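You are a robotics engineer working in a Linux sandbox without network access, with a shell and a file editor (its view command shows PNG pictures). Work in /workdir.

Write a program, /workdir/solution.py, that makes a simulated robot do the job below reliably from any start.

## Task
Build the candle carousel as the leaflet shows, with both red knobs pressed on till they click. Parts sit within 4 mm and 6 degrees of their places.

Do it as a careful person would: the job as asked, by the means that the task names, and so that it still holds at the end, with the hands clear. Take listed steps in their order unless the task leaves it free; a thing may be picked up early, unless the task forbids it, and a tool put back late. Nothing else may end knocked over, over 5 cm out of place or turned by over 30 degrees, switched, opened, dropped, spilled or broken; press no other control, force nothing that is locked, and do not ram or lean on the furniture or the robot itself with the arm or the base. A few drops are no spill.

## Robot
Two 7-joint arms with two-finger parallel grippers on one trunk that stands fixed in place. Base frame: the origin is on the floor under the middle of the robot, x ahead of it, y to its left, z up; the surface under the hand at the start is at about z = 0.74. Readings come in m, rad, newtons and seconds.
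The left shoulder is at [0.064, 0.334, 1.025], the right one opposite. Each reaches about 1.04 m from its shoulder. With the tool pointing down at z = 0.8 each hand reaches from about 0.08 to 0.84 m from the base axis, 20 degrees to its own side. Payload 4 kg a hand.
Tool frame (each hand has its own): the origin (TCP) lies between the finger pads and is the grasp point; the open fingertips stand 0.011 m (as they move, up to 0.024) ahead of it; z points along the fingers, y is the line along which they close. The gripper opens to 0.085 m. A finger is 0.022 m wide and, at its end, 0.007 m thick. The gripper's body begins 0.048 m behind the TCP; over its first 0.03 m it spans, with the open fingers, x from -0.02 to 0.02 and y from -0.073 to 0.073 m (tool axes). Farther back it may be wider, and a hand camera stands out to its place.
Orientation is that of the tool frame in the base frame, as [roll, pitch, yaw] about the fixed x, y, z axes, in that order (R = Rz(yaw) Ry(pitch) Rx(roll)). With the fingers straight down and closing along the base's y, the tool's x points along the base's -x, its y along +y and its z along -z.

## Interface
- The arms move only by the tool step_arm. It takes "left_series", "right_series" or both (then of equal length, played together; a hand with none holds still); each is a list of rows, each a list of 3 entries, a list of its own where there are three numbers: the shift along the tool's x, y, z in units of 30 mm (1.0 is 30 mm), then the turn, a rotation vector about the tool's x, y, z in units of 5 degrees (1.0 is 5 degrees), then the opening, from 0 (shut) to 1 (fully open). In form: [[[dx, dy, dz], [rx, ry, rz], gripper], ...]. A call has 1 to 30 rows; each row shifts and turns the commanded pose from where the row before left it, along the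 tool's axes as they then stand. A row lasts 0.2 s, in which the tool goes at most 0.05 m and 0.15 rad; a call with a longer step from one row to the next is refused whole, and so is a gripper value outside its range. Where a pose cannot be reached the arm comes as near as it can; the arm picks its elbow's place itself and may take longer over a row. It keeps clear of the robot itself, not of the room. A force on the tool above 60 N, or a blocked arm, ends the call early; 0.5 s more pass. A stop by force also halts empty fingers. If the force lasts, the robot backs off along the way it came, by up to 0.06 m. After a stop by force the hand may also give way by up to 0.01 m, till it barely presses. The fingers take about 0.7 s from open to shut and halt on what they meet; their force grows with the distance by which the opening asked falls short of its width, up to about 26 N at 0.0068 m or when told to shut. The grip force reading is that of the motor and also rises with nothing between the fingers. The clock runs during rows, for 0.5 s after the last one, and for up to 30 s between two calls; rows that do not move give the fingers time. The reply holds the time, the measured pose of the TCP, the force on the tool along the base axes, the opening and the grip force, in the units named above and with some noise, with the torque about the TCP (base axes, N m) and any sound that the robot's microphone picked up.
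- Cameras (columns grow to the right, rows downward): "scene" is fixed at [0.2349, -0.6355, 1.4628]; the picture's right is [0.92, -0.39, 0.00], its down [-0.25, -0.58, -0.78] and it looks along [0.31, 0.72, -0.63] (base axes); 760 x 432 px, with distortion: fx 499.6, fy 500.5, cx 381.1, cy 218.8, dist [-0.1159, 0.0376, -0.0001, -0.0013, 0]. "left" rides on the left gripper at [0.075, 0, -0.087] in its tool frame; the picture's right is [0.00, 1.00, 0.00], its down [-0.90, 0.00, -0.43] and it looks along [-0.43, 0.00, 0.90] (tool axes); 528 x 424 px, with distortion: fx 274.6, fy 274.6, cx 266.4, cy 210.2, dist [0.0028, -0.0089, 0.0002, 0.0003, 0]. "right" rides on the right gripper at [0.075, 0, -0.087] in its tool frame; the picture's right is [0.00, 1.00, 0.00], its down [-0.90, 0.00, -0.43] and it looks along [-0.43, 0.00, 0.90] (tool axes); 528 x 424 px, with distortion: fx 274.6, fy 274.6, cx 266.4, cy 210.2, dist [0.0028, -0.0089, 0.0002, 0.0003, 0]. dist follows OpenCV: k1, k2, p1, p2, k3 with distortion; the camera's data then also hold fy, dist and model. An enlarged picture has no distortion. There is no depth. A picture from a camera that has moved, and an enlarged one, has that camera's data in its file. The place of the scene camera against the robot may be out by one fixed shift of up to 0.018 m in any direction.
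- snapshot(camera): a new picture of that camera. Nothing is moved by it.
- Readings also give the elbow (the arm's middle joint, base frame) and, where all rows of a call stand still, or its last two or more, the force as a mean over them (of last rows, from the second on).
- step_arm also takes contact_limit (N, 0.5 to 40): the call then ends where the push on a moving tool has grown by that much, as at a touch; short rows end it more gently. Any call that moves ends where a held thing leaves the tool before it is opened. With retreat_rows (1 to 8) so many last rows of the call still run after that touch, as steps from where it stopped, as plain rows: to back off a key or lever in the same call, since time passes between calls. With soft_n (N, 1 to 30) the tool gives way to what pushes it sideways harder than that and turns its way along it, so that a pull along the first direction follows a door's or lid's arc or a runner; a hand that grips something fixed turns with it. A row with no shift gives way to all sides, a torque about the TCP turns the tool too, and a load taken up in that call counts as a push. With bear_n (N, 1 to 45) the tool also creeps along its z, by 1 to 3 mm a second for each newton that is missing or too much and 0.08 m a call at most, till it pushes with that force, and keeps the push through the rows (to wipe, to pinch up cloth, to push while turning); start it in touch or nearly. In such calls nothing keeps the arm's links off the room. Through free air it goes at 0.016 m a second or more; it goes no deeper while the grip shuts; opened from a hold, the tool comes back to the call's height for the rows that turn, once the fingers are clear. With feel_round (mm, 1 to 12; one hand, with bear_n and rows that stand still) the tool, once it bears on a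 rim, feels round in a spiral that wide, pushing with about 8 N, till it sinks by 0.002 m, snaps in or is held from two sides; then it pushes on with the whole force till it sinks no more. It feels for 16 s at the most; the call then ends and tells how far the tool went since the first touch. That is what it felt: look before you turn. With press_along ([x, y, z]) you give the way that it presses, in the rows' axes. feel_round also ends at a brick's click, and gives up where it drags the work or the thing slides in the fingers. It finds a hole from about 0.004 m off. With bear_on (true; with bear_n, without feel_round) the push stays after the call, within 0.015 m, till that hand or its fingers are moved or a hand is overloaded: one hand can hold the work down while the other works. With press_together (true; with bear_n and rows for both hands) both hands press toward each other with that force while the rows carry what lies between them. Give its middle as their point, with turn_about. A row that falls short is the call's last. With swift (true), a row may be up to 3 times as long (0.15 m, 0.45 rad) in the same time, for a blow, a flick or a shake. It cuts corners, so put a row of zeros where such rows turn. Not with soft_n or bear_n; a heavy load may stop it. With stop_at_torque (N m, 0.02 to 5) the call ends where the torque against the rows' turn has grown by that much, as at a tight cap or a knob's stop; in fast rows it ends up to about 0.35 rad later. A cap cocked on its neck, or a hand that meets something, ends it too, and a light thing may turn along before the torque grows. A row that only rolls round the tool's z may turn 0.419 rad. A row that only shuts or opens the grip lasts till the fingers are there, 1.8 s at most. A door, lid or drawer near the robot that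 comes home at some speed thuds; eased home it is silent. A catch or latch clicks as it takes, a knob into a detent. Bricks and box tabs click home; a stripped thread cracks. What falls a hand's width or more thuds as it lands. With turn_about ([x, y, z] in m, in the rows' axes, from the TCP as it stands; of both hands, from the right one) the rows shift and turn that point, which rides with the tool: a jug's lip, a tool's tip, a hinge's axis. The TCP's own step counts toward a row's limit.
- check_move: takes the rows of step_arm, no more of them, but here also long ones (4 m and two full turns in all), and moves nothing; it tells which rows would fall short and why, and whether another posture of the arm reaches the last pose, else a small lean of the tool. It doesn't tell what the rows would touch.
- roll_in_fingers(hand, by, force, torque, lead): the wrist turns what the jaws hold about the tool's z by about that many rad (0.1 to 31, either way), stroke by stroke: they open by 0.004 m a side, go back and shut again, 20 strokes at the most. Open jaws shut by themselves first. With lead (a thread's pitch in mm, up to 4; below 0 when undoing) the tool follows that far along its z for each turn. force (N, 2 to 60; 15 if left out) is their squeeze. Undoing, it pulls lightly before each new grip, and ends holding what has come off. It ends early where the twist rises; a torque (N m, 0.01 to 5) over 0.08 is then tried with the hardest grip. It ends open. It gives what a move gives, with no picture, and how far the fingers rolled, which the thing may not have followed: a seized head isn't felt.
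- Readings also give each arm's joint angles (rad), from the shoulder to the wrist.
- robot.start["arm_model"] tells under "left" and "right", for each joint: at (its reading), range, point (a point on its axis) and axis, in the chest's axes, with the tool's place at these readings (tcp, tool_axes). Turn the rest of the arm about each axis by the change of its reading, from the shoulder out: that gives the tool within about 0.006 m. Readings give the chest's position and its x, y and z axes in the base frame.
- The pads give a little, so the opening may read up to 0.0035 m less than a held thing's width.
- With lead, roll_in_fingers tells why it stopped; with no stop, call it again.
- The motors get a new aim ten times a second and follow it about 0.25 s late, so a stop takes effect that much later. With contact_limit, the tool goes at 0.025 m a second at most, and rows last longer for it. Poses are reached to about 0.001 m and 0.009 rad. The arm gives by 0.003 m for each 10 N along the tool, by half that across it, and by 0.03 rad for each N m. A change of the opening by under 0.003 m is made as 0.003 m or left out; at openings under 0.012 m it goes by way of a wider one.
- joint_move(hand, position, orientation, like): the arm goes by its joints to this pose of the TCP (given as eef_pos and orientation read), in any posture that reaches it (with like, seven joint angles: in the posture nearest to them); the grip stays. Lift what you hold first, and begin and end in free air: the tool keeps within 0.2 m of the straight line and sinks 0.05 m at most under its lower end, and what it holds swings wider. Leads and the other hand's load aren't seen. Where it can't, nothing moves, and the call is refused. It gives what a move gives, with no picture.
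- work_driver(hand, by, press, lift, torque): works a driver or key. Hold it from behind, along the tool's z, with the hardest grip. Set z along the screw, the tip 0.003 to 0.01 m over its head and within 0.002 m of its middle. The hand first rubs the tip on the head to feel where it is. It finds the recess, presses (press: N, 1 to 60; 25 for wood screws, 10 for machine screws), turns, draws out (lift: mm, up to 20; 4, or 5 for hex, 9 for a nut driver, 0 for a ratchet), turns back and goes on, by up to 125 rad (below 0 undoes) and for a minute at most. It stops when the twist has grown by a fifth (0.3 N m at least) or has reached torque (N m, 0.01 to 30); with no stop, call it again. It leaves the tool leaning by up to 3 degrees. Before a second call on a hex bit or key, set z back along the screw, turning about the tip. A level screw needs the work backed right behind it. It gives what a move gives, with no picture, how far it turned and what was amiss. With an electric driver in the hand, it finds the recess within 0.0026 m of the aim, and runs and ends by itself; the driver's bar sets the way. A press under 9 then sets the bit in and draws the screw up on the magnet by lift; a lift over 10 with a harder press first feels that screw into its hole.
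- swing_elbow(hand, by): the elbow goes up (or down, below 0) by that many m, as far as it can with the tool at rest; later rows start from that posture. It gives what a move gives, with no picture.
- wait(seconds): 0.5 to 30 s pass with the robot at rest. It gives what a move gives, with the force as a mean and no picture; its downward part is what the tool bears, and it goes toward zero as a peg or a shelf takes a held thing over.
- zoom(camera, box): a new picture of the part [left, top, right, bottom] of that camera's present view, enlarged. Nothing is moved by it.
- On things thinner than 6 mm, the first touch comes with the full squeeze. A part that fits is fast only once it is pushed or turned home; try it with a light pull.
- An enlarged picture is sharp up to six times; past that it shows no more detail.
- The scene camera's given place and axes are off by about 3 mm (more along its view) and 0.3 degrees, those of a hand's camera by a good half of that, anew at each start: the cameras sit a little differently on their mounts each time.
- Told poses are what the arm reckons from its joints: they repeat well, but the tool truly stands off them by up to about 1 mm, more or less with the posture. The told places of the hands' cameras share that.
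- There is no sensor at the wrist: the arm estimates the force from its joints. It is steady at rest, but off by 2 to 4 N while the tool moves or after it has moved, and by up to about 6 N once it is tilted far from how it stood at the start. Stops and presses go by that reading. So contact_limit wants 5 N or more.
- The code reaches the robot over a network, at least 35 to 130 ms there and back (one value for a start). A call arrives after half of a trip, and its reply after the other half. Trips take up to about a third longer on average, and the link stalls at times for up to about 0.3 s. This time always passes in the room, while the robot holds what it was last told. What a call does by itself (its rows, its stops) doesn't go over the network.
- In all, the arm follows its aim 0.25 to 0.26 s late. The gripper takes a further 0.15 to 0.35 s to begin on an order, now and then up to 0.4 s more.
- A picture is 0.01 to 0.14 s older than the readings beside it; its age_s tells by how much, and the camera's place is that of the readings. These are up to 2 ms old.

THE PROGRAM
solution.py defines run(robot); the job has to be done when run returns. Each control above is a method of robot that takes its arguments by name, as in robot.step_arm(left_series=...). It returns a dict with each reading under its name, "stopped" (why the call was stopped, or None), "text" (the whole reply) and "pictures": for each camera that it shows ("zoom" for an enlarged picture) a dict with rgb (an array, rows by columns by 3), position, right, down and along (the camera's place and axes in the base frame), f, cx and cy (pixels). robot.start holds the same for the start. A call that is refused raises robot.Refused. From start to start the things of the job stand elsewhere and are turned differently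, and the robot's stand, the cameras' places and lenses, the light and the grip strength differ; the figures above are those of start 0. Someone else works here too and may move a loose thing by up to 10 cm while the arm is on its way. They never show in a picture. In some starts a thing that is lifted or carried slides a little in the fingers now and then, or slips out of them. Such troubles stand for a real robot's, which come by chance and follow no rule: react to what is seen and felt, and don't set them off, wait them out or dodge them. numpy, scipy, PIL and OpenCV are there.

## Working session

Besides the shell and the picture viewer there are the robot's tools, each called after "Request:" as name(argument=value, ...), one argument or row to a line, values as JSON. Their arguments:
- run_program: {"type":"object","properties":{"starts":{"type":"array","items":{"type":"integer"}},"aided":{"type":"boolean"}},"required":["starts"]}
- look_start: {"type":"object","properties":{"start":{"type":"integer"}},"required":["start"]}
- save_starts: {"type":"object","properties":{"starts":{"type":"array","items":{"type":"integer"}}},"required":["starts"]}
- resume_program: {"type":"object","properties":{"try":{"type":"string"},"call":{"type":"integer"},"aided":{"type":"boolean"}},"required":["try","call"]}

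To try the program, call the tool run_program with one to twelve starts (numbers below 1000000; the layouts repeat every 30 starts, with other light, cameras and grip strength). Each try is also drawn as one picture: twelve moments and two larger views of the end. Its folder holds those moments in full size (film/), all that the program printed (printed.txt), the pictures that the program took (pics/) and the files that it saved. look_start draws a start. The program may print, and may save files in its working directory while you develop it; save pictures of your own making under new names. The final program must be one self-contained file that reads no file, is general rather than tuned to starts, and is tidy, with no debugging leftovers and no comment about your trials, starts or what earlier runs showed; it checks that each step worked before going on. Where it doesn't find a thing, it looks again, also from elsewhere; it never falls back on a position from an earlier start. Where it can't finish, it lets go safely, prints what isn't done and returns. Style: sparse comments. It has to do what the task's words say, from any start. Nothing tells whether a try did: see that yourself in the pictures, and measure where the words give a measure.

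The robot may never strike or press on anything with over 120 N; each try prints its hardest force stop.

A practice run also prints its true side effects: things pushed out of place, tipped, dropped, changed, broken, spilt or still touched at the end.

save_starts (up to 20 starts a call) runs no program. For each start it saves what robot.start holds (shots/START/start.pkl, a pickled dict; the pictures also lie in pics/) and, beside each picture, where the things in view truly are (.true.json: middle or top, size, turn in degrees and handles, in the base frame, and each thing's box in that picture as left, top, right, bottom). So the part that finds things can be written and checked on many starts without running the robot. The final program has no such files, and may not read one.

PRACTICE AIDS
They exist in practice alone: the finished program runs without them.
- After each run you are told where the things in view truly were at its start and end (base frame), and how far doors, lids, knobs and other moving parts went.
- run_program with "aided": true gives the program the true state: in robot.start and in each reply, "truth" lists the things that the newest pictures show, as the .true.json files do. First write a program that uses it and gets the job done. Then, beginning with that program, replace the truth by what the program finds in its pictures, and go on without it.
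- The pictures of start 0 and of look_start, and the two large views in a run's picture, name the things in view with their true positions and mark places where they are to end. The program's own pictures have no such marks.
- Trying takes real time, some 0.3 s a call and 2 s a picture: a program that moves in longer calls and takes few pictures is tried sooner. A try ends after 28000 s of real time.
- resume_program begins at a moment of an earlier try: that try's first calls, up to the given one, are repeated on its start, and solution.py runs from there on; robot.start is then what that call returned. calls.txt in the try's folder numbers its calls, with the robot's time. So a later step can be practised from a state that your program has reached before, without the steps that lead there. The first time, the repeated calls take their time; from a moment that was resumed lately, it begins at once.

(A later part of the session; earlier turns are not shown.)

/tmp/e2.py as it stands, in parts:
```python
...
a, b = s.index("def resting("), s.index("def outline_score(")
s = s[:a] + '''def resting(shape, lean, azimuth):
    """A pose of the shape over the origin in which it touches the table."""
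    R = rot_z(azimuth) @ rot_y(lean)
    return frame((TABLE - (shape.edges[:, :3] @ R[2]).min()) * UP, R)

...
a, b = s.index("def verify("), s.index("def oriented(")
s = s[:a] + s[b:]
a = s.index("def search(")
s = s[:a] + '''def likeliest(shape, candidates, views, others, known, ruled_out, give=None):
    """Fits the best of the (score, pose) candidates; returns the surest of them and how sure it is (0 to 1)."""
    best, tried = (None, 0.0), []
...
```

View /workdir/pics/b.png

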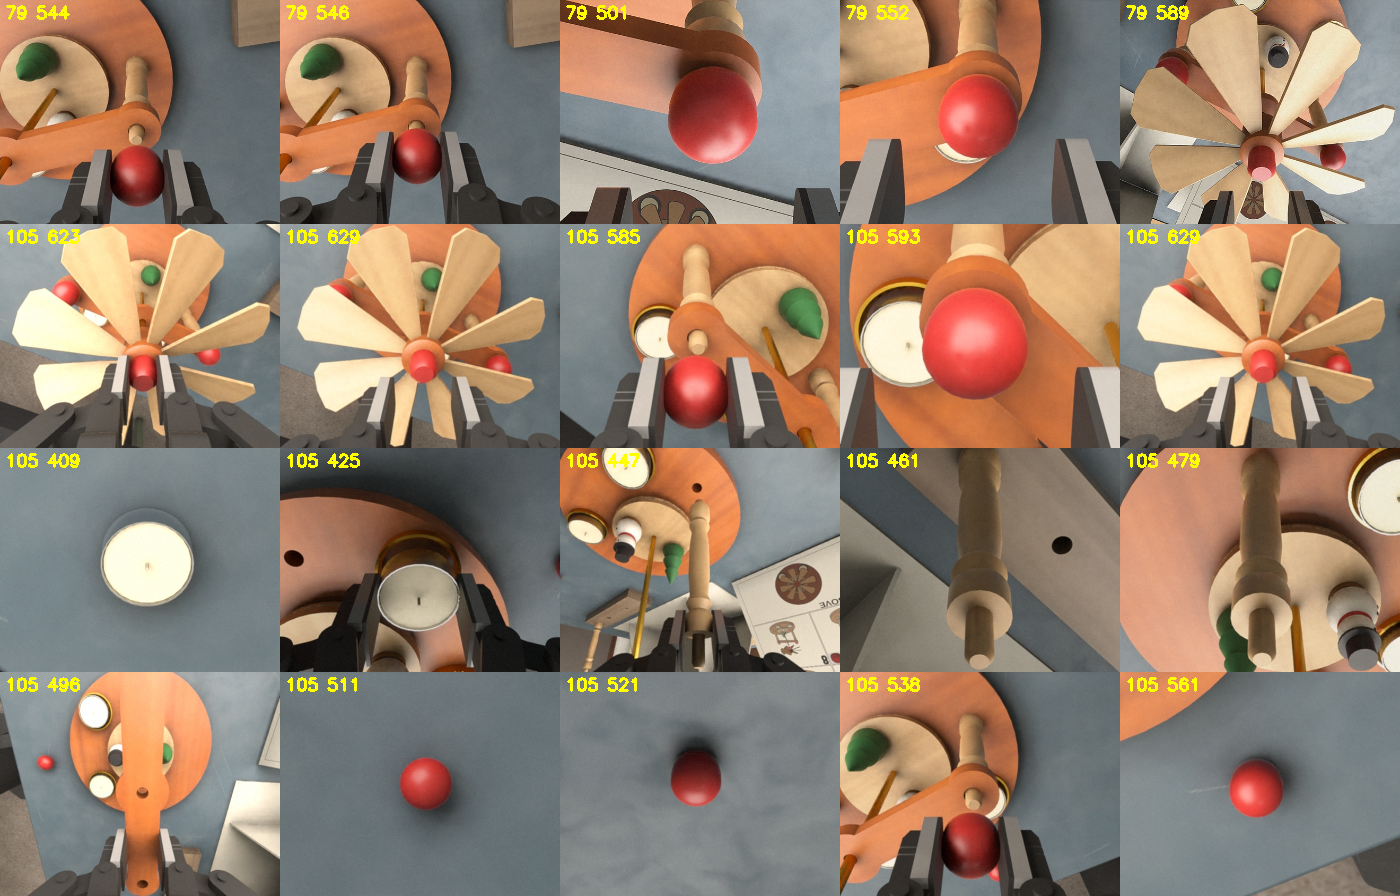

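Request:
run_program(
  starts=[52,54,56,57,58],
)

```text
start 52: the program ran to its end; ended at 634 s after 371 calls; force stops 0; side effects: none; picture: runs/039_start52/film.png
truly, at the start (base frame, m): carousel base middle [0.617, 0.015, 0.753], turned -82.0 degrees; carousel turntable middle [0.653, -0.187, 0.842], turned -70.0 degrees; turned fir tree middle [0.445, -0.099, 0.771], turned -138.0 degrees; turned snowman middle [0.426, -0.022, 0.769], turned -52.0 degrees; carousel pillar middle [0.637, -0.276, 0.825], turned -100.0 degrees; carousel pillar middle [0.627, -0.335, 0.825], turned -100.0 degrees; carousel bridge middle [0.463, 0.342, 0.745], turned -102.0 degrees; carousel fan middle [0.632, 0.367, 0.765], turned -80.0 degrees; carousel tealight middle [0.532, 0.184, 0.748], turned 96.0 degrees; carousel tealight middle [0.441, -0.242, 0.748], turned 161.0 degrees; ball knob middle [0.483, -0.35, 0.751], turned -142.0 degrees; ball knob middle [0.502, -0.176, 0.751], turned -16.0 degrees; spindle block middle [0.642, -0.246, 0.751], turned -100.0 degrees; carousel leaflet middle [0.877, 0.275, 0.873], turned -93.0 degrees
truly, at the end (base frame, m): carousel base middle [0.617, 0.015, 0.753], turned -82.0 degrees; carousel turntable middle [0.617, 0.015, 0.84], turned 98.0 degrees; turned fir tree middle [0.647, 0.019, 0.8], turned 135.0 degrees; turned snowman middle [0.587, 0.011, 0.798], turned -81.0 degrees; carousel pillar middle [0.607, 0.089, 0.823], turned -75.0 degrees; carousel pillar middle [0.627, -0.059, 0.823], turned -76.0 degrees; carousel bridge middle [0.617, 0.015, 0.885], turned -82.0 degrees; carousel fan middle [0.617, 0.015, 0.939], turned -127.0 degrees; carousel tealight middle [0.548, 0.058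, 0.768], turned 90.0 degrees; carousel tealight middle [0.562, -0.045, 0.768], turned -176.0 degrees; ball knob middle [0.627, -0.059, 0.901], turned -121.0 degrees; ball knob middle [0.607, 0.089, 0.901], turned 5.0 degrees; spindle block middle [0.642, -0.246, 0.751], turned -100.0 degrees
truly, parts that move: brown pizza box right side turns from 90 (shut) to 0 (open) degrees: 0 at the start, 0 to 0 on the way, 0 at the end

start 54: the program ran to its end; ended at 906 s after 492 calls; force stops 0; side effects: none; picture: runs/039_start54/film.png
truly, at the start (base frame, m): carousel base middle [0.615, 0.041, 0.753], turned -89.0 degrees; carousel turntable middle [0.572, -0.159, 0.827], turned 48.0 degrees; turned fir tree middle [0.462, -0.083, 0.771], turned -113.0 degrees; turned snowman middle [0.498, -0.159, 0.769], turned -84.0 degrees; carousel pillar middle [0.659, -0.265, 0.825], turned -86.0 degrees; carousel pillar middle [0.663, -0.325, 0.825], turned -86.0 degrees; carousel bridge middle [0.468, 0.352, 0.745], turned 38.0 degrees; carousel fan middle [0.651, 0.309, 0.765], turned -92.0 degrees; carousel tealight middle [0.451, 0.236, 0.748], turned 140.0 degrees; carousel tealight middle [0.519, -0.293, 0.748], turned -10.0 degrees; ball knob middle [0.529, -0.429, 0.751], turned 4.0 degrees; ball knob middle [0.472, -0.211, 0.751], turned 69.0 degrees; spindle block middle [0.657, -0.235, 0.751], turned -86.0 degrees; box leaflet middle [0.861, -0.18, 0.873], turned 90.0 degrees
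truly, at the end (base frame, m): carousel base middle [0.615, 0.042, 0.753], turned -89.0 degrees; carousel turntable middle [0.615, 0.041, 0.84], turned 91.0 degrees; turned fir tree middle [0.646, 0.042, 0.8], turned 66.0 degrees; turned snowman middle [0.585, 0.041, 0.798], turned -89.0 degrees; carousel pillar middle [0.614, 0.116, 0.823], turned -53.0 degrees; carousel pillar middle [0.617, -0.033, 0.823], turned -57.0 degrees; carousel bridge middle [0.615, 0.042, 0.885], turned 91.0 degrees; carousel fan middle [0.616, 0.042, 0.939], turned -134.0 degrees; carousel tealight middle [0.551, 0.092, 0.768], turned 127.0 degrees; carousel tealight middle [0.555, -0.011, 0.768], turned 20.0 degrees; ball knob middle [0.614, 0.116, 0.901], turned -143.0 degrees; ball knob middle [0.617, -0.033, 0.901], turned 86.0 degrees; spindle block middle [0.657, -0.235, 0.751], turned -86.0 degrees
the knob has slipped out of the fingers; going at it again

start 56: the program ran to its end; ended at 644 s after 366 calls; force stops 0; side effects: none; picture: runs/039_start56/film.png
truly, at the start (base frame, m): carousel base middle [0.636, 0.047, 0.753], turned -94.0 degrees; carousel turntable middle [0.613, -0.132, 0.827], turned -13.0 degrees; turned fir tree middle [0.484, -0.25, 0.771], turned -106.0 degrees; turned snowman middle [0.456, 0.065, 0.769], turned 18.0 degrees; carousel pillar middle [0.627, -0.272, 0.825], turned -114.0 degrees; carousel pillar middle [0.602, -0.327, 0.825], turned -114.0 degrees; carousel bridge middle [0.46, 0.414, 0.745], turned -104.0 degrees; carousel fan middle [0.614, 0.277, 0.765], turned 178.0 degrees; carousel tealight middle [0.435, 0.234, 0.748], turned 151.0 degrees; carousel tealight middle [0.483, -0.058, 0.748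], turned 178.0 degrees; ball knob middle [0.528, -0.138, 0.751], turned 161.0 degrees; ball knob middle [0.615, -0.393, 0.751], turned -145.0 degrees; spindle block middle [0.639, -0.245, 0.751], turned -114.0 degrees; box leaflet middle [0.861, -0.18, 0.873], turned 90.0 degrees; carousel leaflet middle [0.889, 0.269, 0.873], turned -90.0 degrees
truly, at the end (base frame, m): carousel base middle [0.636, 0.047, 0.753], turned -94.0 degrees; carousel turntable middle [0.636, 0.047, 0.84], turned -94.0 degrees; turned fir tree middle [0.666, 0.044, 0.8], turned -155.0 degrees; turned snowman middle [0.606, 0.049, 0.798], turned -94.0 degrees; carousel pillar middle [0.642, 0.121, 0.823], turned -71.0 degrees; carousel pillar middle [0.63, -0.028, 0.823], turned -89.0 degrees; carousel bridge middle [0.636, 0.046, 0.885], turned -94.0 degrees; carousel fan middle [0.636, 0.047, 0.939], turned 130.0 degrees; carousel tealight middle [0.579, 0.103, 0.768], turned 133.0 degrees; carousel tealight middle [0.57, 0.001, 0.768], turned -172.0 degrees; ball knob middle [0.642, 0.121, 0.901], turned -173.0 degrees; ball knob middle [0.63, -0.028, 0.901], turned -104.0 degrees; spindle block middle [0.639, -0.245, 0.751], turned -115.0 degrees
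truly, parts that move: brown pizza box right back ear turns from 90 (shut) to 0 (open) degrees: 0 at the start, 0 to 0 on the way, 0 at the end; brown pizza box right side turns from 90 (shut) to 0 (open) degrees: 0 at the start, 0 to 0 on the way, 0 at the end
the fan is not where it was expected; going at it again

start 57: the program ran to its end; ended at 641 s after 361 calls; force stops 0; side effects: none; picture: runs/039_start57/film.png
truly, at the start (base frame, m): carousel base middle [0.625, -0.037, 0.753], turned -86.0 degrees; carousel turntable middle [0.52, -0.406, 0.832], turned -175.0 degrees; turned fir tree middle [0.423, -0.098, 0.771], turned -16.0 degrees; turned snowman middle [0.539, -0.253, 0.769], turned -138.0 degrees; carousel pillar middle [0.639, -0.363, 0.825], turned -92.0 degrees; carousel pillar middle [0.637, -0.423, 0.825], turned -92.0 degrees; carousel bridge middle [0.455, 0.211, 0.745], turned -59.0 degrees; carousel fan middle [0.642, 0.295, 0.765], turned 94.0 degrees; carousel tealight middle [0.449, 0.029, 0.748], turned 142.0 degrees; carousel tealight middle [0.452, -0.278, 0.748], turned -140.0 degrees; ball knob middle [0.429, -0.206, 0.751], turned 44.0 degrees; ball knob middle [0.727, -0.44, 0.751], turned -9.0 degrees; spindle block middle [0.64, -0.333, 0.751], turned -92.0 degrees; carousel leaflet middle [0.869, 0.244, 0.873], turned -90.0 degrees; box leaflet middle [0.861, -0.23, 0.873], turned 90.0 degrees
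truly, at the end (base frame, m): carousel base middle [0.625, -0.037, 0.753], turned -86.0 degrees; carousel turntable middle [0.625, -0.036, 0.84], turned -86.0 degrees; turned fir tree middle [0.655, -0.034, 0.8], turned 18.0 degrees; turned snowman middle [0.595, -0.038, 0.798], turned -87.0 degrees; carousel pillar middle [0.62, 0.038, 0.823], turned -58.0 degrees; carousel pillar middle [0.63, -0.112, 0.823], turned -58.0 degrees; carousel bridge middle [0.625, -0.037, 0.885], turned -86.0 degrees; carousel fan middle [0.625, -0.037, 0.939], turned 49.0 degrees; carousel tealight middle [0.56, 0.011, 0.768], turned 145.0 degrees; carousel tealight middle [0.567, -0.092, 0.768], turned -120.0 degrees; ball knob middle [0.62, 0.038, 0.901], turned 77.0 degrees; ball knob middle [0.63, -0.112, 0.901], turned 24.0 degrees; spindle block middle [0.639, -0.333, 0.751], turned -92.0 degrees
truly, parts that move: brown pizza box right back ear turns from 90 (shut) to 0 (open) degrees: 0 at the start, 0 to 0 on the way, 0 at the end

start 58: the program ran to its end; ended at 678 s after 370 calls; force stops 0; side effects: none; picture: runs/039_start58/film.png
truly, at the start (base frame, m): carousel base middle [0.641, 0.152, 0.753], turned -90.0 degrees; carousel turntable middle [0.511, -0.115, 0.832], turned -101.0 degrees; turned fir tree middle [0.432, 0.275, 0.771], turned 16.0 degrees; turned snowman middle [0.554, -0.24, 0.769], turned -109.0 degrees; carousel pillar middle [0.643, -0.132, 0.825], turned -93.0 degrees; carousel pillar middle [0.64, -0.191, 0.825], turned -93.0 degrees; carousel bridge middle [0.634, 0.31, 0.745], turned -4.0 degrees; carousel fan middle [0.574, 0.493, 0.765], turned 57.0 degrees; carousel tealight middle [0.481,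 0.088, 0.748], turned 128.0 degrees; carousel tealight middle [0.459, 0.017, 0.748], turned -71.0 degrees; ball knob middle [0.419, -0.232, 0.751], turned 82.0 degrees; ball knob middle [0.579, -0.339, 0.751], turned 149.0 degrees; spindle block middle [0.645, -0.102, 0.751], turned -93.0 degrees; carousel leaflet middle [0.879, 0.375, 0.873], turned -90.0 degrees
truly, at the end (base frame, m): carousel base middle [0.641, 0.152, 0.753], turned -90.0 degrees; carousel turntable middle [0.641, 0.152, 0.84], turned -90.0 degrees; turned fir tree middle [0.672, 0.152, 0.8], turned 90.0 degrees; turned snowman middle [0.611, 0.152, 0.798], turned -90.0 degrees; carousel pillar middle [0.641, 0.228, 0.823], turned -64.0 degrees; carousel pillar middle [0.641, 0.078, 0.823], turned -63.0 degrees; carousel bridge middle [0.641, 0.152, 0.885], turned -90.0 degrees; carousel fan middle [0.642, 0.152, 0.939], turned -1.0 degrees; carousel tealight middle [0.579, 0.204, 0.768], turned 143.0 degrees; carousel tealight middle [0.58, 0.1, 0.768], turned -55.0 degrees; ball knob middle [0.641, 0.228, 0.901], turned 128.0 degrees; ball knob middle [0.641, 0.078, 0.901], turned 178.0 degrees
truly, parts that move: brown pizza box right side turns from 90 (shut) to 0 (open) degrees: 0 at the start, 0 to 0 on the way, 0 at the end
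```

```bash
cd /workdir; cmp solution.py runs/039_start58/solution.py && cmp solution.py runs/038_start79/solution.py && echo "final file = the one tried"; grep -n -i "open(\|pickle\|truth\|trial\|start [0-9]\|debug\|TODO" solution.py; grep -n "^import\|^from\|print(" solution.py; python3 -m pyflakes solution.py | head; python3 - <<'E'
import cv2,glob,numpy as np
ims=[]
for r in ['038_start79','038_start103','038_start105','038_start106','038_start51','039_start52','039_start54','039_start56','039_start57','039_start58']:
    im=cv2.resize(cv2.imread(sorted(glob.glob(f'runs/{r}/film/*'))[-1]),(384,240)); cv2.putText(im,r[9:],(5,30),0,0.7,(0,255,255),2); ims.append(im)
ims+=[ims[0]*0]*2
cv2.imwrite('pics/b.png',np.vstack([np.hstack(ims[i:i+4]) for i in (0,4,8)]))
E
```

```text
final file = the one tried
2:import math
3:import re
4:from collections import namedtuple
5:from contextlib import suppress
6:from functools import cached_property, lru_cache
8:import cv2
9:import numpy as np
10:from scipy.ndimage import uniform_filter
11:from scipy.optimize import least_squares
12:from scipy.spatial import cKDTree
13:from scipy.spatial.transform import Rotation
14:from scipy.special import expit
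1851:                print(f"{trouble}; going at it again")
2039:        print(f"Stopping: {trouble}. Not done: {'; '.join(builder.undone())}.")
python3.13: No module named pyflakes
```

View /workdir/pics/b.png

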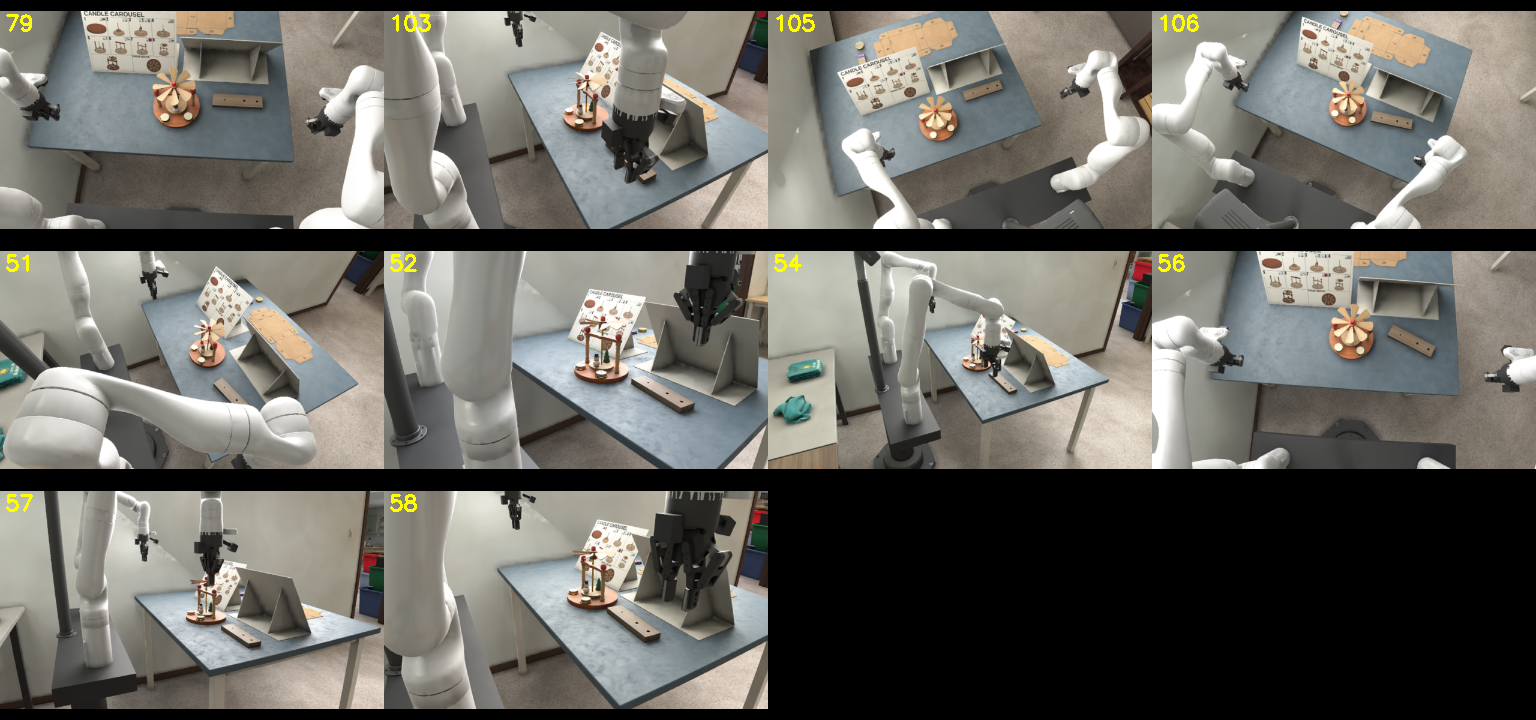

